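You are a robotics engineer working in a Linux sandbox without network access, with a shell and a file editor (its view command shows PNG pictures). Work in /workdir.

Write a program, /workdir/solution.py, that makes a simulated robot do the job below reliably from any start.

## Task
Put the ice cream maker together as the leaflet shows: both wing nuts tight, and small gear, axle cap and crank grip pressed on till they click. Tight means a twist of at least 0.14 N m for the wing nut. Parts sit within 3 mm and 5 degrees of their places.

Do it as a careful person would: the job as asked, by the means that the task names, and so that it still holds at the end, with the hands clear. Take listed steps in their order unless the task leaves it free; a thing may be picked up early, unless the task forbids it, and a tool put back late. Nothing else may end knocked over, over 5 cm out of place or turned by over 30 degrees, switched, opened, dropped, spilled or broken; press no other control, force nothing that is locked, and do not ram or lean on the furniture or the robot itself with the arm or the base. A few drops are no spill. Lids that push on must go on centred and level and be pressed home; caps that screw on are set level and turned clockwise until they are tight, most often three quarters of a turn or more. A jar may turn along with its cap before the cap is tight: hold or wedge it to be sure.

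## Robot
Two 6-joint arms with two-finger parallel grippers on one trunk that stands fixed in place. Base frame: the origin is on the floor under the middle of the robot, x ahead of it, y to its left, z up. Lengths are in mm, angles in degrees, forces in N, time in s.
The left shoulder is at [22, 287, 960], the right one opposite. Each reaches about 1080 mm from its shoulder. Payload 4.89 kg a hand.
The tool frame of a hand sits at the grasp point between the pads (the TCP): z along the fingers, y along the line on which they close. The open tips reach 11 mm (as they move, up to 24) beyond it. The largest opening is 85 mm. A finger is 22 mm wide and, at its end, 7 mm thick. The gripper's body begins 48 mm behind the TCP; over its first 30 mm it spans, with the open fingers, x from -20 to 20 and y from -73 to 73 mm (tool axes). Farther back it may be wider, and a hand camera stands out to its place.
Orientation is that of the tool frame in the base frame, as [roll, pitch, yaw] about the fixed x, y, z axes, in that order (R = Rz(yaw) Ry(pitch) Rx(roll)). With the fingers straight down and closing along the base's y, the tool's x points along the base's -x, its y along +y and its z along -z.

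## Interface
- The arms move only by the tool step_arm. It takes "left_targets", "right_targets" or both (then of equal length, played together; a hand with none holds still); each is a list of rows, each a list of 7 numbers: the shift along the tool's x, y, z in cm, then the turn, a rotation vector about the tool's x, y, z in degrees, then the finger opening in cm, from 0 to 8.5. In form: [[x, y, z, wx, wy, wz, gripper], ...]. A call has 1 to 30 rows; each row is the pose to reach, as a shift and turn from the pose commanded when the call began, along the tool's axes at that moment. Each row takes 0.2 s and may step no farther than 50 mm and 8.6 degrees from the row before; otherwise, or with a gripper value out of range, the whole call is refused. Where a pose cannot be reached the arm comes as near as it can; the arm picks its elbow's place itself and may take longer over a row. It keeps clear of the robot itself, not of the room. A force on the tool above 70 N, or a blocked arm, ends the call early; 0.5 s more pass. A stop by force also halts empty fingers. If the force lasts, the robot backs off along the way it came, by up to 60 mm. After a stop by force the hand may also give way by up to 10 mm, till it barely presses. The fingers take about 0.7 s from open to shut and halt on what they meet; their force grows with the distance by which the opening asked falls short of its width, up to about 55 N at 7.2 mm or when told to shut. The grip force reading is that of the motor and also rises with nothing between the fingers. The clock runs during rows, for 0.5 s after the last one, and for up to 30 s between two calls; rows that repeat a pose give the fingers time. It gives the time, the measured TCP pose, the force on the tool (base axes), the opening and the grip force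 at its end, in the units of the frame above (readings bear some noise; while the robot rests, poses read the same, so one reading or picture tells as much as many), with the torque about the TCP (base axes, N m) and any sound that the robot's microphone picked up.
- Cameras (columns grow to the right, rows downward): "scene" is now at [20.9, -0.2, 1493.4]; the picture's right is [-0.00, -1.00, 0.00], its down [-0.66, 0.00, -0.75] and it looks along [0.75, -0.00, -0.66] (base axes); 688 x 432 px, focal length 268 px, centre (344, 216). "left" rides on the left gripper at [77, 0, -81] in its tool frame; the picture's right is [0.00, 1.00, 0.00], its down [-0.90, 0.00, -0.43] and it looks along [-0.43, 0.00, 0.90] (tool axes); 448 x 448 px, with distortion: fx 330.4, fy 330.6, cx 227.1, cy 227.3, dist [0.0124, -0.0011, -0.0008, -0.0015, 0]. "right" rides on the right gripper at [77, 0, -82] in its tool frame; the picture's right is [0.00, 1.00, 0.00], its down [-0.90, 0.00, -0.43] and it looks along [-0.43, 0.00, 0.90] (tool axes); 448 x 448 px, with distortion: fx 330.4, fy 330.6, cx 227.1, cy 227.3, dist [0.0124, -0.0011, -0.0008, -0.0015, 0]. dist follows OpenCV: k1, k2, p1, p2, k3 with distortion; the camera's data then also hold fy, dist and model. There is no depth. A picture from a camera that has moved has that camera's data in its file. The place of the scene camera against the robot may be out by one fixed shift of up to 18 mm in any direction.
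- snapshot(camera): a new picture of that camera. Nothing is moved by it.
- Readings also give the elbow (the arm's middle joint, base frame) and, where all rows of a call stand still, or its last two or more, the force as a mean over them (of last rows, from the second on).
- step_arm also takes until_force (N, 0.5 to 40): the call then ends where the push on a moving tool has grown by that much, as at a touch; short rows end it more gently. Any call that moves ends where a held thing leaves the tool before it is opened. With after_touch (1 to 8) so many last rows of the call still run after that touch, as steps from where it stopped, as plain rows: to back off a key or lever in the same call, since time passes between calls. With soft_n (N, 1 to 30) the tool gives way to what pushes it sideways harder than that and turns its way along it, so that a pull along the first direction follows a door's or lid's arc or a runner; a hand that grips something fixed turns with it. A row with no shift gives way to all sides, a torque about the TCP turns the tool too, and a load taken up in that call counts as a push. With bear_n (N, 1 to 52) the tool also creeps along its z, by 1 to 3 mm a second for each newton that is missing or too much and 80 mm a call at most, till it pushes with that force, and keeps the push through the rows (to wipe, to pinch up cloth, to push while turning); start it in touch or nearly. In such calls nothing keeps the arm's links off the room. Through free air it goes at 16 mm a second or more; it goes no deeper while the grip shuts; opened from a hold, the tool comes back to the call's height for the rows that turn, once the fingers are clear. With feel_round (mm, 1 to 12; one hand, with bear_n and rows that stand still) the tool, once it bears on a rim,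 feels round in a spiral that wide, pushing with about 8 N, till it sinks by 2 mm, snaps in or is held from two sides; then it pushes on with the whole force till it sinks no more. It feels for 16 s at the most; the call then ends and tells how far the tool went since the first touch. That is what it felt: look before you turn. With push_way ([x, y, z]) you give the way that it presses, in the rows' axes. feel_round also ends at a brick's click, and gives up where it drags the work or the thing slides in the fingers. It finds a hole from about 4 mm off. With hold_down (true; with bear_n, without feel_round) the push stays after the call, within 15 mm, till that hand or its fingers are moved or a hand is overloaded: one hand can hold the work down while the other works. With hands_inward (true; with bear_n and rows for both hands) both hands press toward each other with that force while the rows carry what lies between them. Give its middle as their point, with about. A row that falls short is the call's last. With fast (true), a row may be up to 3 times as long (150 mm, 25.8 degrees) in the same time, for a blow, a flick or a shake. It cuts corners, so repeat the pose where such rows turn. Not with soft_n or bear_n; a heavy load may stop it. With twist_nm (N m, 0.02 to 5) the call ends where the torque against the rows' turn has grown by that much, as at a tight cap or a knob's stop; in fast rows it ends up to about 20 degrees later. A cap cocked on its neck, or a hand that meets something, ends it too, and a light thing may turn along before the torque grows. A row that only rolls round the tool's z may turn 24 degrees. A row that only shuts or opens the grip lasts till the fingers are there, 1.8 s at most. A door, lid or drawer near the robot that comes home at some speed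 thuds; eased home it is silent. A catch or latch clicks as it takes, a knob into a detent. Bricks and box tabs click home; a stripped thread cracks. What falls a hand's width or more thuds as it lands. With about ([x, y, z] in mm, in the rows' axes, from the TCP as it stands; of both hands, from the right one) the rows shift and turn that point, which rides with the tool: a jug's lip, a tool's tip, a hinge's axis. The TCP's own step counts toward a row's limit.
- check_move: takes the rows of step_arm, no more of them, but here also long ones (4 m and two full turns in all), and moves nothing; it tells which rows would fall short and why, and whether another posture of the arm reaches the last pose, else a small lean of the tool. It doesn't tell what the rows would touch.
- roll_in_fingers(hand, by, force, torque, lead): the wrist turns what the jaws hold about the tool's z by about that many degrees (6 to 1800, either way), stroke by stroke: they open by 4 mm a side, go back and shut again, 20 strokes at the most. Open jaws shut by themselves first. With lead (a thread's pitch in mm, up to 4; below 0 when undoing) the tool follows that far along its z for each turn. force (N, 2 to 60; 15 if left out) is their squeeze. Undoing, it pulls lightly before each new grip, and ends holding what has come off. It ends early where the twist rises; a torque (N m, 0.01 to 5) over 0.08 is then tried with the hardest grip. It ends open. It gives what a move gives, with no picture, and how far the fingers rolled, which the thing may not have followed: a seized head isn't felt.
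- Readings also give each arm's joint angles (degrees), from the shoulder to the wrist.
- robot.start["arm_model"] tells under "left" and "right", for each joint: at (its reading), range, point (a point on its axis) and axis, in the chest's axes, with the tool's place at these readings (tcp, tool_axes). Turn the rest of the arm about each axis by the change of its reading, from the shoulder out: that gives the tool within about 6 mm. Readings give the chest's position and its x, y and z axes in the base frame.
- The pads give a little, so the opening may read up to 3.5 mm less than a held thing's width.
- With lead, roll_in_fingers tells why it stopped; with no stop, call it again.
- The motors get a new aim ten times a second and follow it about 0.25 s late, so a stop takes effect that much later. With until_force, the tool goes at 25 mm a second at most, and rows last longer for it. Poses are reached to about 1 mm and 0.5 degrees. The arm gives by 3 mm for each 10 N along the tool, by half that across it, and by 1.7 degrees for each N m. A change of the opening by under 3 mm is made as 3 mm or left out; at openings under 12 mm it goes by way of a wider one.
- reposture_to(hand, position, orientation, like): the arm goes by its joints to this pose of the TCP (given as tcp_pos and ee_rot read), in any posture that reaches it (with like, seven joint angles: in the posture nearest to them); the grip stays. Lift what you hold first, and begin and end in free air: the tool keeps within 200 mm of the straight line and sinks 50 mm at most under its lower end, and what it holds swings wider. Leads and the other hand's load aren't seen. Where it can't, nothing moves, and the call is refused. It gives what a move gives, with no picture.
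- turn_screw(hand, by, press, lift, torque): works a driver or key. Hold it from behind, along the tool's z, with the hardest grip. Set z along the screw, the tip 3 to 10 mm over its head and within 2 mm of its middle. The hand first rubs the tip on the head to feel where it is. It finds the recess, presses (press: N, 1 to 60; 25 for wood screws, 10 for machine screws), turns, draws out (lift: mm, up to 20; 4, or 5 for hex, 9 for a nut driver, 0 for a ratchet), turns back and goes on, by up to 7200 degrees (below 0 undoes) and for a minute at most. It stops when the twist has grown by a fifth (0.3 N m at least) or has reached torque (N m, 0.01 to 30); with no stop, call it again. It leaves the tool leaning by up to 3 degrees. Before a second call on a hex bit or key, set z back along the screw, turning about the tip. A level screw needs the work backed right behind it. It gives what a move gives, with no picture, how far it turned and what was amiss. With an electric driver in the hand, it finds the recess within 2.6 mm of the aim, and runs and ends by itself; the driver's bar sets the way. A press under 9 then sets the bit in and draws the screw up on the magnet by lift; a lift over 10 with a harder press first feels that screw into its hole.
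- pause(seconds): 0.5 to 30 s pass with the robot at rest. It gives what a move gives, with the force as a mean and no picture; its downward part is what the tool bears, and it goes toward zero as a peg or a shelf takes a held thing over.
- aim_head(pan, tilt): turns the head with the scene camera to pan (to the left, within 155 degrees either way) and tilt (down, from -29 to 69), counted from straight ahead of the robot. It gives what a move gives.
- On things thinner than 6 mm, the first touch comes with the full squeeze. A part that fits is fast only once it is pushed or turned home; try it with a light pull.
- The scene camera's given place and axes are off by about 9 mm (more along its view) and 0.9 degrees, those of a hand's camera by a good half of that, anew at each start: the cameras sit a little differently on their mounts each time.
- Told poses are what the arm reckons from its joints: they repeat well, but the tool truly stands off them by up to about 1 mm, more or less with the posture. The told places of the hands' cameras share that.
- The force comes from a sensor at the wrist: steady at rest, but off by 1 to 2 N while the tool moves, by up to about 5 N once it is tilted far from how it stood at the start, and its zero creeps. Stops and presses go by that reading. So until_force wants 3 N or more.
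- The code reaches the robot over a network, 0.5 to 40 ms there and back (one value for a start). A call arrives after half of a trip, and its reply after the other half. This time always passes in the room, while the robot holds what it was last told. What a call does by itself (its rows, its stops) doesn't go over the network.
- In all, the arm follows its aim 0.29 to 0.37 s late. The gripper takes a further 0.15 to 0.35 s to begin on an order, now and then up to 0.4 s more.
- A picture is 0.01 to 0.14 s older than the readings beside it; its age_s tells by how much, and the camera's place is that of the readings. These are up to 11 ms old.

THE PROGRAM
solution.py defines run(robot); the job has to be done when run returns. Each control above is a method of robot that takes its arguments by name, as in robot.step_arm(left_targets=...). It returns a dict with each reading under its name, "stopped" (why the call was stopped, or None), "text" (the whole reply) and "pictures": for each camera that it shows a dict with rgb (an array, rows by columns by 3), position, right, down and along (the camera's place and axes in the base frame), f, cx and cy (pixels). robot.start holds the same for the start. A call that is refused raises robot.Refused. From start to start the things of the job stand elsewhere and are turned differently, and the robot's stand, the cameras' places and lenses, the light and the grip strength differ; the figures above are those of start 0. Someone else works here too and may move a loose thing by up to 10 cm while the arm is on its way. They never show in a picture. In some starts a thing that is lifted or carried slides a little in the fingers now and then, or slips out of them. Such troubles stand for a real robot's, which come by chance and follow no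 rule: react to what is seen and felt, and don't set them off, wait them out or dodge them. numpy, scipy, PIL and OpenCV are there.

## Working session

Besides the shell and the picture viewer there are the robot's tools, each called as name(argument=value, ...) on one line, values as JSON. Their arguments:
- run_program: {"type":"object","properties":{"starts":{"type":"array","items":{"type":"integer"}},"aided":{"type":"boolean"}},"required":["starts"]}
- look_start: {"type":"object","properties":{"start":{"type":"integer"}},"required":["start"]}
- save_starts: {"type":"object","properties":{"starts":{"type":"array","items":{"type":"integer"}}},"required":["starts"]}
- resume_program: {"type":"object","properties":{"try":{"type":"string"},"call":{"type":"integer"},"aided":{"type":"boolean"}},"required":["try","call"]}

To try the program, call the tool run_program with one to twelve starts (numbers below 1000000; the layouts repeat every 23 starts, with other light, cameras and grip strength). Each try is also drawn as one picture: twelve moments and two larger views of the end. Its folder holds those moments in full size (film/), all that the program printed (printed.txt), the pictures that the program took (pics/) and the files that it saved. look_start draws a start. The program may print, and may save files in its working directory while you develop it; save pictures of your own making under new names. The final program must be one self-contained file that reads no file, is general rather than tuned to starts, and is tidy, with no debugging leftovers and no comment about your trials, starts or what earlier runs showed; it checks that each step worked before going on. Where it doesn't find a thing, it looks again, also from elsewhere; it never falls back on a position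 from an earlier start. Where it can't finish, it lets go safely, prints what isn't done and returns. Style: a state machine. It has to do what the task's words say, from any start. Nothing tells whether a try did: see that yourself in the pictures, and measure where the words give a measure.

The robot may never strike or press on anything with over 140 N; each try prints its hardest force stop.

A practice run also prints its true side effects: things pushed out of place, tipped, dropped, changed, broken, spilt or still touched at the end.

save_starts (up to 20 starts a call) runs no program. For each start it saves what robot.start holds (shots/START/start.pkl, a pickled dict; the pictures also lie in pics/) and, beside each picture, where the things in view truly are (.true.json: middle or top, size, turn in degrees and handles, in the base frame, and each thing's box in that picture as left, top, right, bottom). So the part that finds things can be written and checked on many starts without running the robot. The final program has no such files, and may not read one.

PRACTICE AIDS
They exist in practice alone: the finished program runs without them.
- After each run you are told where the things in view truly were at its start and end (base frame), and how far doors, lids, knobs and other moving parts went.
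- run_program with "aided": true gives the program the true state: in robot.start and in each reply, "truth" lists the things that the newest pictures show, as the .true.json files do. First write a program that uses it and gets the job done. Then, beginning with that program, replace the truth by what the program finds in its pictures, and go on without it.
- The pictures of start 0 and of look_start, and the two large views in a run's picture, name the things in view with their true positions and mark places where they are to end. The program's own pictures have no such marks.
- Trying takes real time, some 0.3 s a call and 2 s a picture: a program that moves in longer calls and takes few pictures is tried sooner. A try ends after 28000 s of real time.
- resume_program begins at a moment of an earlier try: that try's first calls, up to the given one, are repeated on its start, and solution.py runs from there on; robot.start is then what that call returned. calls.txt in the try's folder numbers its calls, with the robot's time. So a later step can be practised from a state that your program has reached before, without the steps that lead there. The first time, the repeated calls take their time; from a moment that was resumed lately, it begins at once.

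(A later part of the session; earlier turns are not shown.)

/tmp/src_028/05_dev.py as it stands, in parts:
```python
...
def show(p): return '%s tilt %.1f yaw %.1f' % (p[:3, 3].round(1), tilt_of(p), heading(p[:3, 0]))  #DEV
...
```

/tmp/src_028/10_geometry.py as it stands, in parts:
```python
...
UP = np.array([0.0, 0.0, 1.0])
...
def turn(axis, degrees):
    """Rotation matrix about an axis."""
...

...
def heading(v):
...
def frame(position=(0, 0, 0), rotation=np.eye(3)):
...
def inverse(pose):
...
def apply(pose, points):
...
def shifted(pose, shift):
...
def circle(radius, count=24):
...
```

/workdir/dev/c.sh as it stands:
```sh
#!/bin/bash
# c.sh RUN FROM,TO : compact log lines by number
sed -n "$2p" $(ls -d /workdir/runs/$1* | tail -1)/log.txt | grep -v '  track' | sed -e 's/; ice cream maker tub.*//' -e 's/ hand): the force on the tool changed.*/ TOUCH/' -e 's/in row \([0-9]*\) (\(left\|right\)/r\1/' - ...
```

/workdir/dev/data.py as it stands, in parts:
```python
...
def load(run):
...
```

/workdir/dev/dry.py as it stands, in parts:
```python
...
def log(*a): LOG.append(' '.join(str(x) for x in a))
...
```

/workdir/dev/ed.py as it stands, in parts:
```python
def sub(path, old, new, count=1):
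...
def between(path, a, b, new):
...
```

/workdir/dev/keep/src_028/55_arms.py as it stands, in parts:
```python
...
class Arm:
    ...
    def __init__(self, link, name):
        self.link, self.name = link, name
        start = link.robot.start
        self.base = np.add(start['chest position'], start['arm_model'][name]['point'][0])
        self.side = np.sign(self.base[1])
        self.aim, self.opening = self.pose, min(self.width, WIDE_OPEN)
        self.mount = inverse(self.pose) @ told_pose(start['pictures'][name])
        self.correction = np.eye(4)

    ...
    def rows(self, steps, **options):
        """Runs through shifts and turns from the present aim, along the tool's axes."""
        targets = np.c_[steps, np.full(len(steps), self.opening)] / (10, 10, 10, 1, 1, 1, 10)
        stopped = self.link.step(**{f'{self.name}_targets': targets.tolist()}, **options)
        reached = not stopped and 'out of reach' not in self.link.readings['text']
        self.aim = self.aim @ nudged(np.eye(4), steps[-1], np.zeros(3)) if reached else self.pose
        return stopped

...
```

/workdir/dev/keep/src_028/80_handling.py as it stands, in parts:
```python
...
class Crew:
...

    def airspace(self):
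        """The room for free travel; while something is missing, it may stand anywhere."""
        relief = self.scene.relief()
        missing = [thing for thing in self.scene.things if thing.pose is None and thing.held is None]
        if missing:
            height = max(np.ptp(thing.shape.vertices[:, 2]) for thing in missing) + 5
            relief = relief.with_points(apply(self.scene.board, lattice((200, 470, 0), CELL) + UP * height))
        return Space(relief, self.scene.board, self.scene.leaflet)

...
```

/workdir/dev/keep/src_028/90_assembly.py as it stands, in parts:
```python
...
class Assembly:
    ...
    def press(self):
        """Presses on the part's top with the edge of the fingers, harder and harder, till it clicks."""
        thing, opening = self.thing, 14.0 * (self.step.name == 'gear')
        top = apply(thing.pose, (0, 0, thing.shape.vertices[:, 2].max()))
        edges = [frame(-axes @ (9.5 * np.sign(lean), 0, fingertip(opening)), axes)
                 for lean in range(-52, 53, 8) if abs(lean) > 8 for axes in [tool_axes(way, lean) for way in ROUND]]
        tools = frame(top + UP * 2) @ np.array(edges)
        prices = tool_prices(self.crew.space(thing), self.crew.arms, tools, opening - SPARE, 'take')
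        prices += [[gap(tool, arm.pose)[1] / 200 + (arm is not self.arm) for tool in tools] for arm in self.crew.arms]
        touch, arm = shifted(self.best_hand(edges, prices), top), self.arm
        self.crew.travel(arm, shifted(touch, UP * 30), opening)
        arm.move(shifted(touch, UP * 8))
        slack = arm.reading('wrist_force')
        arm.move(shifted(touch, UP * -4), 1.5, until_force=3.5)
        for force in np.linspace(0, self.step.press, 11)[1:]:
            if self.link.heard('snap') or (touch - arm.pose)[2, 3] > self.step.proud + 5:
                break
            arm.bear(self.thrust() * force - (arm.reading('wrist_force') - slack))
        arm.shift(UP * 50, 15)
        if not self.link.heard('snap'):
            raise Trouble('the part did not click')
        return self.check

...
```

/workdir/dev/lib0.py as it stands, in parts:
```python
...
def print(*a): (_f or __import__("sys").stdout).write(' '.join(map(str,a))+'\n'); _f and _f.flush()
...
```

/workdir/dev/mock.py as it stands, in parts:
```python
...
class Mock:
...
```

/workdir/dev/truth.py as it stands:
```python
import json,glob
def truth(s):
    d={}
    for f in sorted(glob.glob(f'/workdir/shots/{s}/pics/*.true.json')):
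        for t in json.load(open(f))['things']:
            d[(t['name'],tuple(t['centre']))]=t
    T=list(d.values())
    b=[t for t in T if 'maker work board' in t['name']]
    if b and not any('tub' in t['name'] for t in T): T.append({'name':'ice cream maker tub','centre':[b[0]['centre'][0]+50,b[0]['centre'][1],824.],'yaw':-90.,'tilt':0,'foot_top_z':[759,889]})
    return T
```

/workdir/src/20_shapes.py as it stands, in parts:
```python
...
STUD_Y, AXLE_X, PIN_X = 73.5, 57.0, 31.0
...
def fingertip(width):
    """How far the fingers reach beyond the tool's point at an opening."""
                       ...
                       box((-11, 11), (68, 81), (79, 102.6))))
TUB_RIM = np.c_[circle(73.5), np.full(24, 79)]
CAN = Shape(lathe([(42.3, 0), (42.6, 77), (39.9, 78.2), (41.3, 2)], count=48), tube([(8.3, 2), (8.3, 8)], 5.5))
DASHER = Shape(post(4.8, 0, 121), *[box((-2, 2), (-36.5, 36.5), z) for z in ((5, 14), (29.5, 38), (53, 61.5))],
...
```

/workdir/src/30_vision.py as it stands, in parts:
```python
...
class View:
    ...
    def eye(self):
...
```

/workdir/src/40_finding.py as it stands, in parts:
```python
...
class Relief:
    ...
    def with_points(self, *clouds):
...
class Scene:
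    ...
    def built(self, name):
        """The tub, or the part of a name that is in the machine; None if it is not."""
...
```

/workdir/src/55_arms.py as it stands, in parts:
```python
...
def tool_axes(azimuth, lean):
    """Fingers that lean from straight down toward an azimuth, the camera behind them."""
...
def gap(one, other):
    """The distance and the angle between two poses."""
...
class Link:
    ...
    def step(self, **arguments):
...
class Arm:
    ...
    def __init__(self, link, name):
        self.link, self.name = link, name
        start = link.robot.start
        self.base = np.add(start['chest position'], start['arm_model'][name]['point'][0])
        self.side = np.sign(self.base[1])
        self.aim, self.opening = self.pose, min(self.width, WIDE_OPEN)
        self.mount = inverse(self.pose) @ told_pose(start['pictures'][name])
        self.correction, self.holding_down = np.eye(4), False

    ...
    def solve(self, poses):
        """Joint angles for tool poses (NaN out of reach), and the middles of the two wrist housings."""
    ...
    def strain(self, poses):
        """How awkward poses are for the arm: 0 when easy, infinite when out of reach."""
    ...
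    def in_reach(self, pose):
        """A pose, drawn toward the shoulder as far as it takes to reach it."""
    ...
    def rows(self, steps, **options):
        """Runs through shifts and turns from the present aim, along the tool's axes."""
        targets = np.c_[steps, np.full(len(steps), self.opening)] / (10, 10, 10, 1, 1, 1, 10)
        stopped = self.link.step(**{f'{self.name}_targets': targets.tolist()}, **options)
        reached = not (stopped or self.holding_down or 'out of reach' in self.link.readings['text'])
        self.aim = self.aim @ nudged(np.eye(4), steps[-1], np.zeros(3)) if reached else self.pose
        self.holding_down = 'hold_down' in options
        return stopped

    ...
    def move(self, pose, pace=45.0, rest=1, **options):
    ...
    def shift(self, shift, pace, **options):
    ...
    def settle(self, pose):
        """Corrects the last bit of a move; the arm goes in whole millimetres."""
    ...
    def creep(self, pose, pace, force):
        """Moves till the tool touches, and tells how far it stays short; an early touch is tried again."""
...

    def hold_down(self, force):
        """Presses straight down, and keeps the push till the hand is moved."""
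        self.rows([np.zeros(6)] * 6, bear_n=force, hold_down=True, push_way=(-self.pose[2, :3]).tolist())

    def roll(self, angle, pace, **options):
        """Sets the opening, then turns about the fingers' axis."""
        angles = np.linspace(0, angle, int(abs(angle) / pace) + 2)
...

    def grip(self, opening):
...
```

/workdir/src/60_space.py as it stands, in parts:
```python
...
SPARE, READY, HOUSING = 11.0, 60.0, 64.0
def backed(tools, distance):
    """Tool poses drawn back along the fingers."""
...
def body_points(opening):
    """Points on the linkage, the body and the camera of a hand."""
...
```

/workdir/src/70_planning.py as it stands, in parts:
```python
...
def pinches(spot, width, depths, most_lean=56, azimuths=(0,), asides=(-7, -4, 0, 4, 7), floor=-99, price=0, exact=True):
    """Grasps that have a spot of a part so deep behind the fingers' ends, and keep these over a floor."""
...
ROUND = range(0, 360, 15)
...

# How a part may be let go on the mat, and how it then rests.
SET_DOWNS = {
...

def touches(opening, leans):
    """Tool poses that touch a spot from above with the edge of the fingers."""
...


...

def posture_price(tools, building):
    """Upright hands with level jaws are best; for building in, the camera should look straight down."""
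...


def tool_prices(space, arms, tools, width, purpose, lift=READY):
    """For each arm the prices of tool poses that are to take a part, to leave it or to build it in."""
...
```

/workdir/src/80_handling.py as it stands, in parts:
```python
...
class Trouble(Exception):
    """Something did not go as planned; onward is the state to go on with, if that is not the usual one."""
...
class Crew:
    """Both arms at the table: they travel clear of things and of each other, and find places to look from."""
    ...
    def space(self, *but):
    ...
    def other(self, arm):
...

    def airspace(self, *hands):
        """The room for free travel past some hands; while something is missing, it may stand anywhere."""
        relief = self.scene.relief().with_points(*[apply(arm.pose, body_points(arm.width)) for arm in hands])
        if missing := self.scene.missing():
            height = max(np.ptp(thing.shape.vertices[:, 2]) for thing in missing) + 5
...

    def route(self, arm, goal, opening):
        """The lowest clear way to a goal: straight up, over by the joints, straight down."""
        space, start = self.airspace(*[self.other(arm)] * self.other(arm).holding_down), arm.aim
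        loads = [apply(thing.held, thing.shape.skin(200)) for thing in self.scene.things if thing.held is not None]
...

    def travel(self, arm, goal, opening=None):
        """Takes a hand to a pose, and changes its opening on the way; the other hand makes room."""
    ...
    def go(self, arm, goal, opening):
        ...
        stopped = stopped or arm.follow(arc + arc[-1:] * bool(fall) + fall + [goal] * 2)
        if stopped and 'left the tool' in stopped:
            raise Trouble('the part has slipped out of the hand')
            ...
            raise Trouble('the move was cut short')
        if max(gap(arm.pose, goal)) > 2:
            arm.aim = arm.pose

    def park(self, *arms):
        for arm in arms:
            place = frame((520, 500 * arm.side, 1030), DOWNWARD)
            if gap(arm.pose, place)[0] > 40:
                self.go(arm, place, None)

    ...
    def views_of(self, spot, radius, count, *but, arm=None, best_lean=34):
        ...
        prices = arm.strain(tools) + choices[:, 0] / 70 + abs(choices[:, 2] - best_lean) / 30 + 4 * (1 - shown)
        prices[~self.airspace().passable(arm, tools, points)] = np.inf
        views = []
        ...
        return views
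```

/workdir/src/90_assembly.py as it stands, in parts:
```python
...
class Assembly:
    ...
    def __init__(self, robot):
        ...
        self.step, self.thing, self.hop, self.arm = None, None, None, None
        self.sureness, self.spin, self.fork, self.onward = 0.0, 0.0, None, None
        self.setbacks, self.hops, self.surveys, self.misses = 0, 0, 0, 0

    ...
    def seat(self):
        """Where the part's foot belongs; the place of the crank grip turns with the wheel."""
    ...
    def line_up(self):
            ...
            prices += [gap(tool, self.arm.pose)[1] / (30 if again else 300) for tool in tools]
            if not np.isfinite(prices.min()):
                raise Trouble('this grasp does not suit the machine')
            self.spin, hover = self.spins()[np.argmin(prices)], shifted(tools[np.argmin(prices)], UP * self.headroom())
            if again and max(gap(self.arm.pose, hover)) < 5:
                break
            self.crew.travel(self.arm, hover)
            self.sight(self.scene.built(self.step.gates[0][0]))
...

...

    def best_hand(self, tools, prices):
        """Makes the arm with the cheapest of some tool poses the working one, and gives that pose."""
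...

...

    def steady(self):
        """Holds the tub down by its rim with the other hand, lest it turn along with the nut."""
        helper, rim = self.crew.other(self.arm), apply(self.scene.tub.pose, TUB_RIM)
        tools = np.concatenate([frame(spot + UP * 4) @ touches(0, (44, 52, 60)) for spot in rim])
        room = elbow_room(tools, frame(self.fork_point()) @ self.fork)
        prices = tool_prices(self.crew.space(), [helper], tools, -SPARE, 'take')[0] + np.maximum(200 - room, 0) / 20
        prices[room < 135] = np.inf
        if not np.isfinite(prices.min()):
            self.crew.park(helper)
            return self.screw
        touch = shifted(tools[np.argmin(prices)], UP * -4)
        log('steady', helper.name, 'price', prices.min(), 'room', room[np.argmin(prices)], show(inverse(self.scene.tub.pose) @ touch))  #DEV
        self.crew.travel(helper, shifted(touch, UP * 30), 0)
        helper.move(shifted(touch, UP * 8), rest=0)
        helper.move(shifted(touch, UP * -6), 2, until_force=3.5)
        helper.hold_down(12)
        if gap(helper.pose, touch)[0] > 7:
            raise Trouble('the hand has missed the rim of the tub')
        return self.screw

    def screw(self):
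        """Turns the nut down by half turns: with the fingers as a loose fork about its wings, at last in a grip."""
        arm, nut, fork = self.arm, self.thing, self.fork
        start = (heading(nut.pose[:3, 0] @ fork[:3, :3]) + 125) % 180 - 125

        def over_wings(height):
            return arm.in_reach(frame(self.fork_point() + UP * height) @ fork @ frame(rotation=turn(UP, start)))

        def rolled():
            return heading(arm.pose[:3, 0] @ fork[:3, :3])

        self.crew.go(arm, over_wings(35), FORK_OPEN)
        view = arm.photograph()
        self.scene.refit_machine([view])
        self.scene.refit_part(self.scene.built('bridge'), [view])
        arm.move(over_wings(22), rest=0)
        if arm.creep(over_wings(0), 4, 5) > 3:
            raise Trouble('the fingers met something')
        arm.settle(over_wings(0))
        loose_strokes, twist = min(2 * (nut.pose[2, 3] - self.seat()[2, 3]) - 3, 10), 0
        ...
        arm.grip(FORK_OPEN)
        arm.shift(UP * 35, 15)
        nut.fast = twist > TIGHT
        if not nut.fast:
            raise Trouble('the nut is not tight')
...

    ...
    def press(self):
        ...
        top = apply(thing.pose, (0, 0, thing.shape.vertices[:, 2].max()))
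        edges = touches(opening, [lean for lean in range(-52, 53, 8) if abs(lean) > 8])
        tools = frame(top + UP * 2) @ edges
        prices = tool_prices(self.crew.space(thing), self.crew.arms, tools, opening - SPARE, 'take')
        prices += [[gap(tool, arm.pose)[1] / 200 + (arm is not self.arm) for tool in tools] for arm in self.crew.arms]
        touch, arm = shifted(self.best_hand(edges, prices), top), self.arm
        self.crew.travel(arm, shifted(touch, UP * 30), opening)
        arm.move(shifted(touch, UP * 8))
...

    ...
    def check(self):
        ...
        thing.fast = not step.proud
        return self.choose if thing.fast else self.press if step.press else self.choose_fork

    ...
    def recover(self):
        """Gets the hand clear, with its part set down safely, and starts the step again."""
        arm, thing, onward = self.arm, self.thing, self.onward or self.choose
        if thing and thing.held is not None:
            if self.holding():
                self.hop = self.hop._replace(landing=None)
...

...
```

```bash
cd /workdir; n=$(grep -n "^== screw left" runs/031_start219/log.txt | head -1 | cut -d: -f1); T=1 dev/c.sh 031_start219 $((n+1)),$((n+112)) 125 | grep -v "^stroke" | cut -c1-125
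```

```text
 . 166 [360.9] l n17 p[886.5,74.8,937] F[-0.4,0.5,0.2] T[-0.08,-0.07,0.02] w44.4 
machine 0.45 [889. -0.5 758.5] tilt 0 yaw 0.3 #40
 base bridge 0.58 [ -0.1 -0. 108. ] tilt 0 yaw -0 #41
 . 168 [362] l n1 p[886.1,73.8,924.2] F[-0.9,0.8,0.7] T[-0.11,-0.14,0.01] w44.4 
 . 169 [364.1] l n7 {uf5} p[885.4,73.3,902.2] F[-0.2,0.9,0.2] T[-0.13,-0.05,0] w44.4 
 . 170 [365.2] l n2 p[886.9,73.4,902.8] F[-0.6,1,0] T[-0.13,-0.11,0] w44.4 
screw lean 5 loose 8.8
 . 171 [367.5] l n6 {twist_nm: 0.1} p[887.3,73,903] F[0,0.3,0.5] T[-0.05,-0.03,0] w17.5 
 . 172 [370.6] l n9 p[886.9,73.2,902.9] F[-0.7,1.1,0.6] T[-0.15,-0.09,-0.01] w44.4 
 . 173 [374.3] l n9 {twist_nm: 0.1} p[887,73.4,902.9] F[0,0.8,1] T[-0.11,-0.02,-0.01] w17.5 
 . 174 [377.2] l n9 p[886.6,73.3,902.5] F[0.3,0.5,0.3] T[-0.06,0.02,0.01] w44.4 
 . 175 [380.1] l n9 {twist_nm: 0.1} p[887.2,73.8,903.2] F[2,0.4,0.5] T[-0.03,-0.16,0.02] w17.5 
 . 176 [383.2] l n9 p[886.8,73.5,903.2] F[-0.5,0.4,-0.5] T[-0.07,-0.08,0.01] w44.9 
 . 177 [387.1] l n9 {twist_nm: 0.1} p[887.1,73.5,902.8] F[-0.8,0.4,0.2] T[-0.06,-0.14,0] w16.8 
 . 178 [390.2] l n9 p[886.8,73.3,902.6] F[-0.2,0.7,-0.2] T[-0.11,-0.07,0] w44.9 
 . 179 [393.7] l n9 {twist_nm: 0.1} p[887,73.4,903.9] F[0.1,0.5,0.4] T[-0.07,0,0] w16.8 
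 . 180 [396.7] l n9 p[887.1,73.6,903.1] F[-0.2,0,0.8] T[0,-0.04,0.02] w44.9 
 . 181 [400.2] l n9 {twist_nm: 0.1} p[887.2,74,903.3] F[-0.6,0.1,0.4] T[-0.04,-0.1,0.01] w16.8 
 . 182 [403.6] l n9 p[887.2,74,903.2] F[-0.3,-0.1,0.9] T[0.02,-0.06,0.01] w43.7 
 . 183 [407.1] l n9 {twist_nm: 0.1} p[886.9,73.8,903.1] F[0.9,0.2,-0.1] T[-0.04,0,-0.01] w16.8 
 . 184 [410] l n9 p[887,73.8,903.2] F[-0.1,-0.9,0] T[0.12,-0.03,0.04] w43.7 
 . 185 [413.4] l n9 {twist_nm: 0.1} p[886.8,73.9,903] F[0.2,0.4,0.5] T[-0.07,0.03,0] w16.8 
 . 186 [416.5] l n9 p[886.6,73.7,903.4] F[0.3,0.8,0.2] T[-0.12,0.02,0.01] w43.9 
 . 187 [420] l n9 {twist_nm: 0.1} p[887.1,73.6,903.2] F[-0.5,-0.2,0.3] T[-0.02,-0.15,0] w16.8 
 . 188 [423.3] l n9 p[886.8,73.6,903.6] F[-0.4,-0.2,0.2] T[0.03,-0.08,0.01] w43.9 
 . 189 [427.6] l n20 {twist_nm: 0.1} p[888.2,77.8,903] F[0.1,2.1,0.4] T[0.11,-0.21,-0.01] w13.7 r9 hand): the torque grew by 
 . 190 [428.7] l n2 p[888.7,78.6,903.2] F[2.3,4.3,0.2] T[0.08,-0.08,0.01] w13.7 
 . 191 [429.8] l n2 p[888.5,79.4,902.9] F[2.5,5.8,-0.4] T[0.06,-0.14,0.03] w13.2 
 . 192 [431] l n2 p[888.3,80.1,903.3] F[3.3,5.6,0.2] T[0.27,0.02,0.08] w13.2 
 . 193 [432.1] l n2 p[888.6,80,903.7] F[3.2,6.2,0.2] T[0.22,-0.12,0.1] w13.2 
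 . 194 [433.2] l n2 p[888.4,80.2,903.9] F[3.3,7.6,0.2] T[0.09,0.03,0.1] w13.2 
 . 195 [434.3] l n2 p[889,80.4,903.9] F[3.8,8.3,1.8] T[0.06,0.02,0.08] w13.2 
 . 196 [435.4] l n2 p[888.9,80.7,904] F[3.2,6.6,0.4] T[0.19,0.03,0.12] w13.2 
 . 197 [436.5] l n2 p[888.9,80.8,904.3] F[2.2,9.6,2] T[0.1,-0.04,0.12] w13.2 
 . 198 [437.6] l n2 p[889.1,80.6,904.9] F[2.2,9.9,2.4] T[0.06,-0.13,0.13] w13.2 
 . 199 [438.8] l n2 p[889.5,80.8,905.1] F[2.1,9.5,1.9] T[-0.01,-0.16,0.09] w13.2 
 . 200 [442.4] l n11 {twist_nm: 0.1} p[890.5,84.1,907.6] F[5.5,15.8,6.8] T[0.18,0.06,0.07] w13.2 
 . 201 [445.6] l n9 p[887.6,76.9,903.4] F[0.7,0.1,0.4] T[-0.02,0.1,0.01] w43.9 
 . 202 [447.6] l n20 {twist_nm: 0.1} p[887.1,79.1,904] F[1.4,0.7,-0.2] T[0.09,-0.13,0] w13.7 r4 hand): the torque grew by the
 . 203 [448.7] l n2 p[887.8,80,904] F[1.8,4.4,0.9] T[0.12,0.02,0.02] w13.7 
 . 204 [449.8] l n2 p[887.8,80.4,904.2] F[1.7,5.4,0.5] T[0.13,0.05,0.05] w13.7 
 . 205 [450.9] l n2 p[888.3,81,904.1] F[2.5,5.7,0.5] T[0.14,-0.01,0.05] w13.7 
 . 206 [452.1] l n2 p[888,81.6,904] F[1.1,7.8,1.7] T[0.15,-0.06,0.07] w13.7 
 . 207 [453.2] l n2 p[888.1,81.7,904.3] F[1.7,8.2,1.9] T[0.08,0.03,0.08] w13.7 
 . 208 [454.5] l n2 p[887.9,82.1,904.1] F[2,7.6,1.3] T[0.23,0.14,0.1] w13.7 
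 . 209 [455.7] l n2 p[888.4,81.9,904.5] F[3.4,7.6,1.4] T[0.2,0.02,0.1] w13.7 
 . 210 [456.8] l n2 p[888.3,82.1,904.6] F[1.1,9.5,1.5] T[0.19,-0.02,0.09] w13.7 
 . 211 [459] l n16 {twist_nm: 0.1} p[889.6,85.5,905.9] F[2.3,3.8,-1.2] T[0.05,-0.05,0.04] w13.2 r6 hand): the torque grew by 
 . 212 [460.1] l n2 p[890.1,86.3,905.6] F[1.7,5.3,-1.4] T[0.12,-0.06,0.11] w13.2 
 . 213 [461.4] l n2 p[890.4,86.4,906.1] F[3.2,6.4,-0.7] T[-0.07,-0.03,0.1] w13.2 
 . 214 [462.5] l n2 p[890.5,87.2,906.3] F[1.9,6.6,0.3] T[-0.02,0,0.11] w13.2 
 . 215 [463.6] l n2 p[890.5,87.2,906.8] F[2.9,7.5,1.1] T[0.08,-0.08,0.13] w13.2 
 . 216 [464.7] l n2 p[890.6,87.6,907] F[4.2,7.9,0.3] T[0.03,0.04,0.14] w13.2 
 . 217 [465.8] l n2 p[890.9,88,906.9] F[4,8.6,1.3] T[0.07,-0.06,0.15] w13.2 
 . 218 [466.9] l n2 p[891.4,88.1,907.5] F[4,10.2,0.9] T[0.15,-0.09,0.14] w13.2 
 . 219 [468.1] l n2 p[891.5,88.5,907.8] F[3.5,10.3,1] T[0.14,-0.16,0.14] w13.2 
 . 220 [469.2] l n2 p[891.4,88.6,908.2] F[4.9,10.1,1] T[0.04,-0.14,0.14] w13.2 
 . 221 [470.4] l n2 p[891.5,88.9,908.4] F[5.2,12.5,2.3] T[0.01,-0.1,0.17] w13.2 
 . 222 [471.9] l n2 p[891.6,89.4,908.9] F[4.5,12,2.4] T[0.14,-0.21,0.14] w13.2 
 . 223 [473] l n2 p[891.9,89.6,909.2] F[4.9,12.4,3] T[0.14,-0.23,0.18] w13.2 
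 . 224 [474.1] l n2 p[892.1,89.7,908.9] F[5,13,3.3] T[0.09,-0.23,0.18] w13.2 
 . 225 [476.2] l n7 {twist_nm: 0.1} p[892.7,92.2,911.2] F[7.3,18.7,7.5] T[0.17,-0.09,0.09] w13.2 
 . 226 [477.2] l n9 p[889.3,84.3,907.6] F[0,-0.5,0.4] T[0.06,0,0.02] w43.9 r1 hand): the force on the tool passed its limit a
 . 227 [479.7] l n9 p[889.6,84.4,907.6] F[0.1,-0.1,0.4] T[0,0.02,0.03] w43.9 
 . 228 [482.7] l n20 {twist_nm: 0.1} p[889.6,87.4,910.9] F[1.7,0.3,1.2] T[0.07,-0.04,-0.03] w3.6 r6 hand): the torque grew by
 . 229 [483.8] l n2 p[889.4,87.8,910.9] F[-1.1,1.3,-0.2] T[0.13,0.01,0.07] w3.6 
 . 230 [484.9] l n2 p[889.1,88.3,911] F[-1.1,3,0.2] T[0.21,0.01,0.1] w3.6 
 . 231 [486] l n2 p[889.1,88.8,911] F[-0.8,4.5,0.3] T[0.05,0.03,0.1] w3.6 
 . 232 [487.1] l n2 p[889.2,89.1,911.2] F[-0.7,4.2,0.3] T[0.06,0,0.09] w3.6 
 . 233 [488.2] l n2 p[889.6,89.1,911.6] F[1.3,5.2,0.5] T[0.11,0.11,0.11] w3.6 
 . 234 [489.3] l n2 p[890.2,89.5,911.7] F[0.9,5.3,1.2] T[0.17,0.06,0.1] w3.6 
 . 235 [490.4] l n2 p[889.8,89.9,911.7] F[1,5.1,2.2] T[0.22,0.02,0.13] w3.6 
 . 236 [491.5] l n2 p[890.4,90,911.6] F[0.8,5.8,1] T[0.1,0,0.1] w3.6 
 . 237 [494.6] l n13 {twist_nm: 0.1} p[891.2,91.8,913.5] F[0.1,3.3,-0.2] T[-0.12,0.07,-0.02] w3.6 r10 hand): the torque grew 
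 . 238 [495.8] l n2 p[891.9,91.6,914] F[-0.9,4.1,1.4] T[-0.26,-0.21,0.06] w3.6 
 . 239 [496.9] l n2 p[892.2,91.8,914] F[0,3.5,0.4] T[-0.17,-0.09,0.06] w3.6 
 . 240 [498] l n2 p[892.2,91.8,914.3] F[1.2,3.9,0.3] T[-0.25,0.07,0.05] w3.6 
 . 241 [499.1] l n2 p[891.9,92.1,914.1] F[1.4,4.7,1] T[-0.24,-0.03,0.1] w3.6 
 . 242 [500.2] l n2 p[892.7,92.5,913.8] F[1,4.8,1.4] T[-0.26,-0.04,0.1] w3.6 
 . 243 [501.5] l n2 p[892,92.4,914.2] F[1.6,2.7,0.9] T[-0.13,0.04,0.08] w3.6 
 . 244 [502.6] l n2 p[891.8,92.8,913.9] F[1,4.2,1.9] T[-0.15,-0.02,0.09] w3.6 
 . 245 [503.9] l n3 {twist_nm: 0.1} p[892.2,92.7,914.1] F[1.7,5.5,2.1] T[-0.15,0.08,0.09] w3.6 
 . 246 [507.8] l n9 p[891.9,91.1,913.3] F[0.5,0.5,0.6] T[-0.08,0.06,0.02] w43.9 
 . 247 [514.9] l n20 {twist_nm: 0.1} p[891.7,91.1,912.9] F[-0.1,0.2,-0.3] T[-0.02,-0.07,-0.08] w3.6 r18 hand): the torque gre
 . 248 [516] l n2 p[891.8,91.2,912.9] F[1.3,2.4,-0.4] T[0.03,0.09,0.1] w3.6 
 . 249 [517.1] l n2 p[891.7,91.1,913] F[-0.7,1,0.6] T[-0.11,-0.01,0.13] w3.6 
 . 250 [518.2] l n2 p[891.6,91.2,913] F[0.2,0.7,-0.4] T[-0.1,0.14,0.13] w3.6 
 . 251 [519.4] l n2 p[891.5,91.1,913] F[0.1,0.4,-0.4] T[-0.15,0.1,0.18] w3.6 
 . 252 [520.5] l n2 p[891,91.2,913.2] F[0.3,0,0] T[0.01,0.1,0.25] w4.1 
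 . 253 [521.6] l n2 p[891,91.1,913.3] F[0.1,0.2,0] T[-0.13,0.07,0.25] w4.1 
 . 254 [522.8] l n2 p[891,91.1,913.4] F[0.1,0.7,0.4] T[-0.19,0.01,0.27] w4.1 
 . 255 [524.5] l n2 p[891,91.1,913.4] F[-0.3,0.8,-0.1] T[-0.13,-0.06,0] w43.9 
 . 256 [526] l n4 p[890.9,91.2,948] F[-0.3,-0.2,-0.8] T[0.02,-0.07,0.02] w43.9 
== check left wing nut call 256 time 526
 . 257 [527.5] r n3 p[832.5,-64.8,915] F[1.1,-0.9,-0.6] T[0.16,0.12,0.1] w0 
 . 258 [531.4] r n16 p[519.9,-500.6,1029.4] F[0.6,-0.3,0.1] T[0.04,0.1,-0.01] w0 
 . 259 [533.5] l n7 p[883.4,113.3,977.6] F[-0.2,1.7,-0.3] T[-0.25,-0.04,0.05] w85.2 
 . 261 [536.5] l n11 p[849.9,87.8,977.8] F[0.7,0.1,0.3] T[-0.01,0.1,0.01] w85.2 
```

```bash
cd /workdir; cat dev/ns.py; cat > /tmp/t.py <<'E'
exec(open('/workdir/dev/ns.py').read())
from mock import Mock
crew=Crew(Mock(0)); arm=crew.arms[0]
for x,y in ((890,-26.5),(890,23.5),(890,73.5),(900,-36),(840,-26.5)):
    p=np.array([x,y,759+123.])
    print(x,y,[(l,round(float(arm.solve(frame(p)@backed(frame(rotation=tool_axes(heading(p-arm.base),l)),22))[0][2]),0)) for l in range(0,17,2)])
E
python3 /tmp/t.py; python3 - <<'E'
import pickle
for n in range(0,40,4):
    s=pickle.load(open(f'/workdir/shots/{n}/start.pkl','rb')); print(n, s['chest position'], s['left_tcp_pos'], s['right_tcp_pos'])
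E
```

```text
"""exec this: loads the program's pieces (with DEV lines) into the namespace."""
import sys,glob,pickle,time,os,json
sys.path.insert(0,'/workdir/dev')
for _f in sorted(glob.glob('/workdir/src/*.py')): exec(compile(open(_f).read(),_f,'exec'))
from mont import mont
np.set_printoptions(suppress=True,precision=2,linewidth=160)
def log(*a): print(*a)
890 -26.5 [(0, nan), (2, nan), (4, nan), (6, nan), (8, 9.0), (10, 20.0), (12, 26.0), (14, 31.0), (16, 36.0)]
890 23.5 [(0, nan), (2, nan), (4, 13.0), (6, 22.0), (8, 28.0), (10, 33.0), (12, 38.0), (14, 41.0), (16, 45.0)]
890 73.5 [(0, 14.0), (2, 23.0), (4, 29.0), (6, 34.0), (8, 38.0), (10, 42.0), (12, 46.0), (14, 49.0), (16, 52.0)]
900 -36 [(0, nan), (2, nan), (4, nan), (6, nan), (8, nan), (10, nan), (12, 16.0), (14, 24.0), (16, 29.0)]
840 -26.5 [(0, 15.0), (2, 23.0), (4, 29.0), (6, 34.0), (8, 38.0), (10, 42.0), (12, 46.0), (14, 49.0), (16, 52.0)]
0 [-0.1, -0.0, 960.0] [542.6, 142.1, 1111.5] [470.5, -382.1, 1064.1]
4 [-0.1, 0.0, 959.9] [605.7, 152.5, 1063.4] [593.5, -401.8, 1066.5]
8 [0.2, -0.1, 959.9] [526.3, 193.1, 1057.5] [675.5, -333.0, 1075.9]
12 [0.2, 0.1, 960.0] [593.8, 102.8, 1036.0] [521.4, -290.5, 1083.3]
16 [-0.2, 0.1, 960.0] [550.9, 103.1, 1118.3] [567.3, -443.9, 1058.1]
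20 [-0.1, 0.0, 960.1] [557.2, 61.5, 1065.0] [563.8, -420.4, 1042.2]
24 [-0.0, 0.1, 960.0] [544.6, 132.6, 1027.4] [537.6, -299.2, 1068.5]
28 [0.0, -0.1, 960.1] [553.9, 87.5, 1081.9] [588.2, -424.4, 1126.8]
32 [0.1, 0.0, 959.9] [608.1, 140.1, 1052.4] [643.5, -418.0, 1118.1]
36 [-0.0, 0.1, 960.1] [590.5, 174.9, 1054.0] [638.0, -292.2, 1080.7]
```

```bash
cd /workdir; grep -n "TROUBLE\|^found\|^look\|^plan\|^ready\|truth" runs/031_start222/log.txt | sed -e 's/; ice cream maker tub.*//' | cut -c1-170 | sed -n '38,75p'; echo; grep -n "TROUBLE\|^found\|^look\|^plan\|^ready\|truth\|^set down" runs/031_start201/log.txt | sed -e 's/; ice cream maker tub.*//' | cut -c1-200 | tail -42
```

```text
164:    truth gear bridge [940.0, -155.0, 786.0] yaw 107.0 tilt 5 z [758.0, 814.0]
166:plan [ 940.6 -154.6  787.2] tilt 5.2 yaw -162.8 roll 2 5.56 left w 9.4 lean 34.95 to [907.9 297.6 758.7] tilt 0.0 yaw -150.0
170:ready 0.6 of 0.47 [ 1.2 -0.  -0.1] tilt 0.2 yaw 0.1 #26
171:    truth gear bridge [940.0, -155.0, 786.0] yaw 107.0 tilt 5 z [758.0, 814.0]
188:look 1.09 [909.2 297.2 758.6] tilt 0.0 yaw -149.6 #27
189:    truth gear bridge [890.0, 287.0, 778.0] yaw 120.0 tilt 0 z [759.0, 798.0]
191:plan [890.6 286.3 778.1] tilt 0.0 yaw -149.6 roll -0 1.28 left w 9.4 lean 24.0 to None
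194:ready 0.54 of 0.6 [-0.2  0.   0.1] tilt 0.5 yaw -0.2 #28
195:    truth gear bridge [890.0, 287.0, 778.0] yaw 120.0 tilt 0 z [759.0, 798.0]
202:!! TROUBLE Trouble('the part has slipped out of the hand') 
215:found bridge 0.9 [951.7 243.1 793.4] tilt 20.4 yaw 46.0 roll 20
220:look 0.82 [942.3 233.4 767.4] tilt 20.5 yaw 46.0 #33
221:    truth gear bridge [959.0, 251.0, 766.0] yaw 136.0 tilt 160 z [731.0, 801.0]
223:plan [951.5 243.1 793.2] tilt 20.5 yaw 46.0 roll 21 1.91 left w 9.4 lean 36.53 to None
228:ready 0.45 of 0.55 [0.2 0.6 0.1] tilt 0.3 yaw 0.0 #34
229:    truth gear bridge [959.0, 251.0, 766.0] yaw 136.0 tilt 160 z [731.0, 801.0]
232:!! TROUBLE Trouble('the fingers met something') 
239:look 0.88 [942.2 233.4 767.2] tilt 20.5 yaw 46.0 #35
240:    truth gear bridge [959.0, 251.0, 766.0] yaw 136.0 tilt 160 z [731.0, 801.0]
242:plan [951.4 243.1 793. ] tilt 20.5 yaw 46.0 roll 21 2.02 left w 9.4 lean 35.32 to None
245:ready 0.57 of 0.58 [ 0.5 -0.4 -0. ] tilt 0.6 yaw -0.1 #36
246:    truth gear bridge [959.0, 251.0, 766.0] yaw 136.0 tilt 160 z [731.0, 801.0]
249:!! TROUBLE Trouble('the part is not in the hand') 
263:found bridge 0.88 [951.5 242.9 793.6] tilt 20.4 yaw 46.0 roll 20
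268:look 0.82 [942.2 233.4 767.6] tilt 20.5 yaw 46.0 #41
269:    truth gear bridge [959.0, 251.0, 766.0] yaw 136.0 tilt 160 z [731.0, 801.0]
271:plan [951.4 243.1 793.4] tilt 20.5 yaw 46.0 roll 20 2.1 left w 9.4 lean 35.28 to None
275:ready 0.55 of 0.55 [ 0.4  0.1 -0.1] tilt 0.3 yaw 0.2 #42
276:    truth gear bridge [959.0, 251.0, 766.0] yaw 136.0 tilt 160 z [731.0, 801.0]
279:!! TROUBLE Trouble('the part is not in the hand') 
293:found bridge 0.89 [951.6 243.  793.5] tilt 20.4 yaw 46.1 roll 20
298:look 0.82 [942.2 233.3 767.9] tilt 20.4 yaw 46.0 #47
299:    truth gear bridge [959.0, 251.0, 766.0] yaw 136.0 tilt 160 z [731.0, 801.0]
301:plan [951.5 243.  793.7] tilt 20.4 yaw 46.0 roll 20 2.25 left w 9.4 lean 38.35 to None
304:ready 0.47 of 0.55 [ 0.4 -0.  -0. ] tilt 0.3 yaw 0.1 #48
305:    truth gear bridge [959.0, 251.0, 766.0] yaw 136.0 tilt 160 z [731.0, 801.0]
308:!! TROUBLE Trouble('the part is not in the hand') 
323:found bridge 0.87 [951.6 243.2 793.7] tilt 20.5 yaw 46.0 roll 21

236:    truth gear bridge [861.0, -100.0, 886.0] yaw -90.0 tilt 0 z [867.0, 906.0]
244:look 0.82 [670.1 221.2 766. ] tilt 90.3 yaw -94.9 #39
245:    truth wing nut [954.0, 203.0, 757.0] yaw 61.0 tilt 90 z [750.0, 764.0]; wing nut [661.0, 222.0, 766.0] yaw -95.0 tilt 90 z [754.0, 777.0]
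247:plan [661.2 221.9 765.9] tilt 90.3 yaw -94.9 roll 18 8.67 left w 9.2 lean 17.7 to [704.8 -36.1 761.7] tilt 24.0 yaw 150.0
251:ready 0.46 of 0.54 [-0.2  0.1 -0.5] tilt 0.3 yaw 0.0 #40
252:    truth wing nut [954.0, 203.0, 757.0] yaw 61.0 tilt 90 z [750.0, 764.0]; wing nut [661.0, 222.0, 766.0] yaw -95.0 tilt 90 z [754.0, 777.0]
262:set down [704.3 -36.7 762.1] tilt 24.2 yaw 150.0
272:look 0.79 [703.5 -35.7 759.2] tilt 0.0 yaw 148.3 #41
273:    truth wing nut [704.0, -36.0, 768.0] yaw 149.0 tilt 0 z [759.0, 777.0]
275:plan [703.5 -35.7 768.1] tilt 0.0 yaw 148.3 roll -0 1.93 right w 14 lean 8.0 to None
280:ready 0.51 of 0.53 [ 0.  -0.3  0. ] tilt 0.1 yaw 0.6 #42
281:    truth wing nut [704.0, -36.0, 768.0] yaw 149.0 tilt 0 z [759.0, 777.0]
290:    truth wing nut [840.0, -27.0, 906.0] yaw 90.0 tilt 0 z [897.0, 915.0]
304:    truth wing nut [954.0, 203.0, 757.0] yaw 61.0 tilt 90 z [750.0, 764.0]; wing nut [840.0, -26.0, 891.0] yaw 89.0 tilt 0 z [882.0, 900.0]
379:    truth wing nut [954.0, 203.0, 757.0] yaw 61.0 tilt 90 z [750.0, 764.0]; wing nut [844.0, -17.0, 885.0] yaw -3.0 tilt 0 z [876.0, 894.0]
385:look 0.74 [946.9 207.6 757. ] tilt 87.7 yaw 60.2 #52
386:    truth wing nut [954.0, 203.0, 757.0] yaw 61.0 tilt 90 z [750.0, 764.0]; wing nut [844.0, -17.0, 885.0] yaw -3.0 tilt 0 z [876.0, 894.0]
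388:plan [954.7 203.1 757.4] tilt 87.7 yaw 60.2 roll -1 11.73 left w 9.2 lean 9.81 to [706.2 -26.8 765.9] tilt 88.0 yaw 0.0
391:ready 0.43 of 0.46 [ 0.  -0.   0.1] tilt 0.5 yaw 0.1 #53
392:    truth wing nut [954.0, 203.0, 757.0] yaw 61.0 tilt 90 z [750.0, 764.0]; wing nut [844.0, -17.0, 885.0] yaw -3.0 tilt 0 z [876.0, 894.0]
395:!! TROUBLE Trouble('the part is not in the hand') 
415:found nut 0.7 [989.  155.6 756.9] tilt 91.3 yaw 33.8 roll 19
421:look 0.71 [984.3 162.8 756.8] tilt 89.3 yaw 33.5 #64
422:    truth wing nut [989.0, 155.0, 757.0] yaw 33.0 tilt 90 z [745.0, 768.0]; wing nut [844.0, -17.0, 885.0] yaw -3.0 tilt 0 z [876.0, 894.0]
424:plan [989.2 155.3 756.9] tilt 89.3 yaw 33.5 roll 18 12.52 left w 9.2 lean 22.5 to [706.2 -26.8 765.9] tilt 88.0 yaw 0.0
427:ready 0.51 of 0.51 [-0.1  0.  -0.1] tilt 0.6 yaw 0.0 #65
428:    truth wing nut [989.0, 155.0, 757.0] yaw 33.0 tilt 90 z [745.0, 768.0]; wing nut [844.0, -17.0, 885.0] yaw -3.0 tilt 0 z [876.0, 894.0]
434:!! TROUBLE Trouble('the part has slipped out of the hand') 
500:!! TROUBLE Trouble('something is missing') 
565:!! TROUBLE Trouble('something is missing') 
630:!! TROUBLE Trouble('something is missing') 
685:found nut 0.54 [1025.8  206.2  756.4] tilt 89.7 yaw 29.3 roll 5
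692:look 0.44 [1030.   203.5  765.4] tilt 147.9 yaw -118.6 #216
693:    truth wing nut [1024.0, 206.0, 759.0] yaw -123.0 tilt 180 z [750.0, 768.0]; wing nut [844.0, -17.0, 885.0] yaw -3.0 tilt 0 z [876.0, 894.0]
694:!! TROUBLE Trouble('the part is not where it was') 
777:!! TROUBLE Trouble('something is missing') 
842:!! TROUBLE Trouble('something is missing') 
907:!! TROUBLE Trouble('something is missing') 
972:!! TROUBLE Trouble('something is missing') 
1037:!! TROUBLE Trouble('something is missing') 
1102:!! TROUBLE Trouble('something is missing') 
1167:!! TROUBLE Trouble('something is missing') 
```

```bash
cd /workdir; cat > /tmp/e1.py <<'E'
exec(open('/workdir/dev/ed.py').read())
sub('55_arms.py', 'self.correction, self.holding_down = np.eye(4), False', 'self.correction = np.eye(4)')
sub('55_arms.py', '''        reached = not (stopped or self.holding_down or 'out of reach' in self.link.readings['text'])
''', '''        reached = not stopped and 'out of reach' not in self.link.readings['text']
''')
sub('55_arms.py', '''        self.holding_down = 'hold_down' in options
''', '')
between('55_arms.py', '    def hold_down(self, force):', '    def roll(self', '')
sub('80_handling.py', '''    def airspace(self, *hands):
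        """The room for free travel past some hands; while something is missing, it may stand anywhere."""
        relief = self.scene.relief().with_points(*[apply(arm.pose, body_points(arm.width)) for arm in hands])
''', '''    def airspace(self):
        """The room for free travel; while something is missing, it may stand anywhere."""
        relief = self.scene.relief()
''')
sub('80_handling.py', 'self.airspace(*[self.other(arm)] * self.other(arm).holding_down)', 'self.airspace()')
between('80_handling.py', "        if stopped and 'left the tool' in stopped:", '    def park(self', '''        if max(gap(arm.pose, goal)) > 2:
            arm.aim = arm.pose
        if stopped and 'left the tool' in stopped:
            raise Trouble('the part has slipped out of the hand')
        if stopped or gap(arm.pose, goal)[0] > 12:
            raise Trouble('the move was cut short')

''')
between('70_planning.py', 'def touches(opening, leans):', 'def posture_price', '')
sub('20_shapes.py', 'TUB_RIM = np.c_[circle(73.5), np.full(24, 79)]\n', '')
between('90_assembly.py', '        edges = touches(opening', '        prices = tool_prices(self.crew.space(thing), self.crew.arms, tools, opening', '''        edges = [frame(-axes @ (9.5 * np.sign(lean), 0, fingertip(opening)), axes)
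                 for lean in range(-52, 53, 8) if abs(lean) > 8 for axes in [tool_axes(way, lean) for way in ROUND]]
        tools = frame(top + UP * 2) @ np.array(edges)
''')
sub('90_assembly.py', 'self.sureness, self.spin, self.fork, self.onward = 0.0, 0.0, None, None', 'self.sureness, self.spin, self.helper, self.onward = 0.0, 0.0, None, None')
sub('90_assembly.py', 'self.press if step.press else self.choose_fork', 'self.press if step.press else self.steady')
between('90_assembly.py', '    def best_hand(self', '        def over_wings(height):', '''    def steady(self):
        """Has the hand that is farther from the nut hold the bridge's other end, lest the tub turn along."""
        side, pose = -np.sign(self.step.seat[1]), self.scene.built('bridge').pose
        helper = self.arm = self.crew.arms[int(side < 0)]
        tools = pose @ frame(rotation=turn(UP, 90 - 90 * side)) @ BRIDGE_END.poses
        prices = tool_prices(self.crew.space(), [helper], tools, BRIDGE_END.width, 'take')[0] + BRIDGE_END.prices
        if not np.isfinite(prices.min()):
            raise Trouble('no hand gets there')
        tool = tools[np.argmin(prices)]
        log('steady', helper.name, 'price', prices.min(), show(inverse(self.scene.tub.pose) @ tool))  #DEV
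        self.crew.travel(helper, backed(tool, READY), BRIDGE_END.width + SPARE)
        self.helper = helper
        if helper.creep(tool, 5, 4.5) > 3:
            raise Trouble('the fingers met something')
        helper.settle(tool)
        helper.grip(BRIDGE_END.width - 5)
        if helper.width < BRIDGE_END.width - 4:
            raise Trouble('the bridge is not in the hand')
        self.arm = self.crew.other(helper)
        return self.screw

    def release_bridge(self):
        helper, self.helper = self.helper, None
        if helper:
            helper.grip(BRIDGE_END.width + SPARE)
            helper.move(helper.in_reach(backed(helper.aim, READY)), 15)

    def fork_point(self):
        return apply(self.scene.built('bridge').pose, (*self.step.seat[:2], 15))

    def screw(self):
        """Turns the nut down by half turns: with the fingers as a loose fork about its wings, at last in a grip."""
        arm, nut = self.arm, self.thing
        forks = np.array([backed(frame(rotation=tool_axes(heading(self.fork_point() - arm.base), lean)), 22)
                          for lean in range(17)])
        fork = forks[np.argmin(np.minimum(arm.strain(frame(self.fork_point()) @ forks), 99) + 80 * forks[:, 2, 2])]
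        start = (heading(nut.pose[:3, 0] @ fork[:3, :3]) + 125) % 180 - 125

''')
sub('90_assembly.py', '''        arm.shift(UP * 35, 15)
        nut.fast''', '''        arm.shift(UP * 35, 15)
        self.release_bridge()
        nut.fast''')
sub('90_assembly.py', '''        touch, arm = shifted(self.best_hand(edges, prices), top), self.arm
''', '''        if not np.isfinite(prices.min()):
            raise Trouble('no hand gets there')
        hand, best = np.unravel_index(np.argmin(prices), prices.shape)
        touch, arm = shifted(edges[best], top), self.crew.arms[hand]
        self.arm = arm
''')
sub('90_assembly.py', '''        arm, thing, onward = self.arm, self.thing, self.onward or self.choose
''', '''        arm, thing, onward = self.arm, self.thing, self.onward or self.choose
        self.release_bridge()
''')
sub('70_planning.py', '''# How a part may be let go''', '''# Grasps on the left end of the bridge from outside, the lower the better.
BRIDGE_END = pinches((0, STUD_Y, 3), 53.4, (6,), 64, (-90,), (0,))
BRIDGE_END = BRIDGE_END._replace(prices=-5 * BRIDGE_END.poses[:, 2, 2] + 9 * (BRIDGE_END.poses[:, 1, 2] > 0))

# How a part may be let go''')
E
python3 /tmp/e1.py && python3 dev/build.py && sed -i 's/if rows\[-1\]\[6\]==0 and JOB.thing.step is None: r\[h+._width.\]=s.st\[h+._width.\]=JOB.hop.width/&\n        if abs(rows[-1][6]-4.84)<1e-6: r[h+"_width"]=s.st[h+"_width"]=52/' dev/dry.py && (timeout 550 python3 dev/dry.py 0 2 & timeout 550 python3 dev/dry.py 15 17; wait) | grep -v "^The"; grep -h "^steady\|screw lean" /tmp/dry{0,2,15,17}.txt | cut -c1-160
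```

```text
2045 lines
Setback (left wing nut): no hand gets there
Setback (left wing nut): no hand gets there
Setback (left wing nut): no hand gets there
Setback (left wing nut): no hand gets there
Setback (left wing nut): no hand gets there
Setback (left wing nut): no hand gets there
Setback (left wing nut): no hand gets there
Setback (left wing nut): no hand gets there
Setback (left wing nut): no hand gets there
Setback (left wing nut): no hand gets there
Setback (left wing nut): no hand gets there
Setback (left wing nut): no hand gets there
Setback (left wing nut): no hand gets there
Setback (left wing nut): no hand gets there
Not done: left wing nut, right wing nut, flanged bush, wheel spacer, small gear, crank wheel, axle cap, crank grip.
0 time 317.4 calls 203 cpu 32 hops 6 ["!! TROUBLE Trouble('no hand gets there') ", "!! TROUBLE Trouble('no hand gets there') ", "!! TROUBLE Trouble('no hand gets there') ", "!! TROUBLE Trouble('no hand gets there') ", "!! TROUBLE Trouble('no hand gets there') ", "!! TROUBLE Trouble('no hand gets there') ", "!! TROUBLE Trouble('no hand gets there') ", "!! TROUBLE Trouble('no hand gets there') ", "!! TROUBLE Trouble('no hand gets there') ", "!! TROUBLE Trouble('no hand gets there') ", "!! TROUBLE Trouble('no hand gets there') ", "!! TROUBLE Trouble('no hand gets there') ", "!! TROUBLE Trouble('no hand gets there') ", "!! TROUBLE Trouble('no hand gets there') "]
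Setback (left wing nut): no hand gets there
Setback (left wing nut): no hand gets there
Setback (left wing nut): no hand gets there
Setback (left wing nut): no hand gets there
Setback (left wing nut): no hand gets there
Setback (left wing nut): no hand gets there
Setback (left wing nut): no hand gets there
Setback (left wing nut): no hand gets there
Setback (left wing nut): no hand gets there
Setback (left wing nut): no hand gets there
Setback (left wing nut): no hand gets there
Setback (left wing nut): no hand gets there
Setback (left wing nut): no hand gets there
Setback (left wing nut): no hand gets there
Not done: left wing nut, right wing nut, flanged bush, wheel spacer, small gear, crank wheel, axle cap, crank grip.
15 time 378.0 calls 238 cpu 44 hops 8 ["!! TROUBLE Trouble('no hand gets there') ", "!! TROUBLE Trouble('no hand gets there') ", "!! TROUBLE Trouble('no hand gets there') ", "!! TROUBLE Trouble('no hand gets there') ", "!! TROUBLE Trouble('no hand gets there') ", "!! TROUBLE Trouble('no hand gets there') ", "!! TROUBLE Trouble('no hand gets there') ", "!! TROUBLE Trouble('no hand gets there') ", "!! TROUBLE Trouble('no hand gets there') ", "!! TROUBLE Trouble('no hand gets there') ", "!! TROUBLE Trouble('no hand gets there') ", "!! TROUBLE Trouble('no hand gets there') ", "!! TROUBLE Trouble('no hand gets there') ", "!! TROUBLE Trouble('no hand gets there') "]
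Setback (left wing nut): no hand gets there
Setback (left wing nut): no hand gets there
Setback (left wing nut): no hand gets there
Setback (left wing nut): no hand gets there
Setback (left wing nut): no hand gets there
Setback (left wing nut): no hand gets there
Setback (left wing nut): no hand gets there
Setback (left wing nut): no hand gets there
Setback (left wing nut): no hand gets there
Setback (left wing nut): no hand gets there
Setback (left wing nut): no hand gets there
Setback (left wing nut): no hand gets there
Setback (left wing nut): no hand gets there
Setback (left wing nut): no hand gets there
Not done: left wing nut, right wing nut, flanged bush, wheel spacer, small gear, crank wheel, axle cap, crank grip.
2 time 326.3 calls 206 cpu 32 hops 6 ["!! TROUBLE Trouble('no hand gets there') ", "!! TROUBLE Trouble('no hand gets there') ", "!! TROUBLE Trouble('no hand gets there') ", "!! TROUBLE Trouble('no hand gets there') ", "!! TROUBLE Trouble('no hand gets there') ", "!! TROUBLE Trouble('no hand gets there') ", "!! TROUBLE Trouble('no hand gets there') ", "!! TROUBLE Trouble('no hand gets there') ", "!! TROUBLE Trouble('no hand gets there') ", "!! TROUBLE Trouble('no hand gets there') ", "!! TROUBLE Trouble('no hand gets there') ", "!! TROUBLE Trouble('no hand gets there') ", "!! TROUBLE Trouble('no hand gets there') ", "!! TROUBLE Trouble('no hand gets there') "]
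Setback (left wing nut): no hand gets there
Setback (left wing nut): no hand gets there
Setback (left wing nut): no hand gets there
Setback (left wing nut): no hand gets there
Setback (left wing nut): no hand gets there
Setback (left wing nut): no hand gets there
Setback (left wing nut): no hand gets there
Setback (left wing nut): no hand gets there
Setback (left wing nut): no hand gets there
Setback (left wing nut): no hand gets there
Setback (left wing nut): no hand gets there
Setback (left wing nut): no hand gets there
Setback (left wing nut): no hand gets there
Setback (left wing nut): no hand gets there
Not done: left wing nut, right wing nut, flanged bush, wheel spacer, small gear, crank wheel, axle cap, crank grip.
17 time 323.8 calls 207 cpu 26 hops 6 ["!! TROUBLE Trouble('no hand gets there') ", "!! TROUBLE Trouble('no hand gets there') ", "!! TROUBLE Trouble('no hand gets there') ", "!! TROUBLE Trouble('no hand gets there') ", "!! TROUBLE Trouble('no hand gets there') ", "!! TROUBLE Trouble('no hand gets there') ", "!! TROUBLE Trouble('no hand gets there') ", "!! TROUBLE Trouble('no hand gets there') ", "!! TROUBLE Trouble('no hand gets there') ", "!! TROUBLE Trouble('no hand gets there') ", "!! TROUBLE Trouble('no hand gets there') ", "!! TROUBLE Trouble('no hand gets there') ", "!! TROUBLE Trouble('no hand gets there') ", "!! TROUBLE Trouble('no hand gets there') "]
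```

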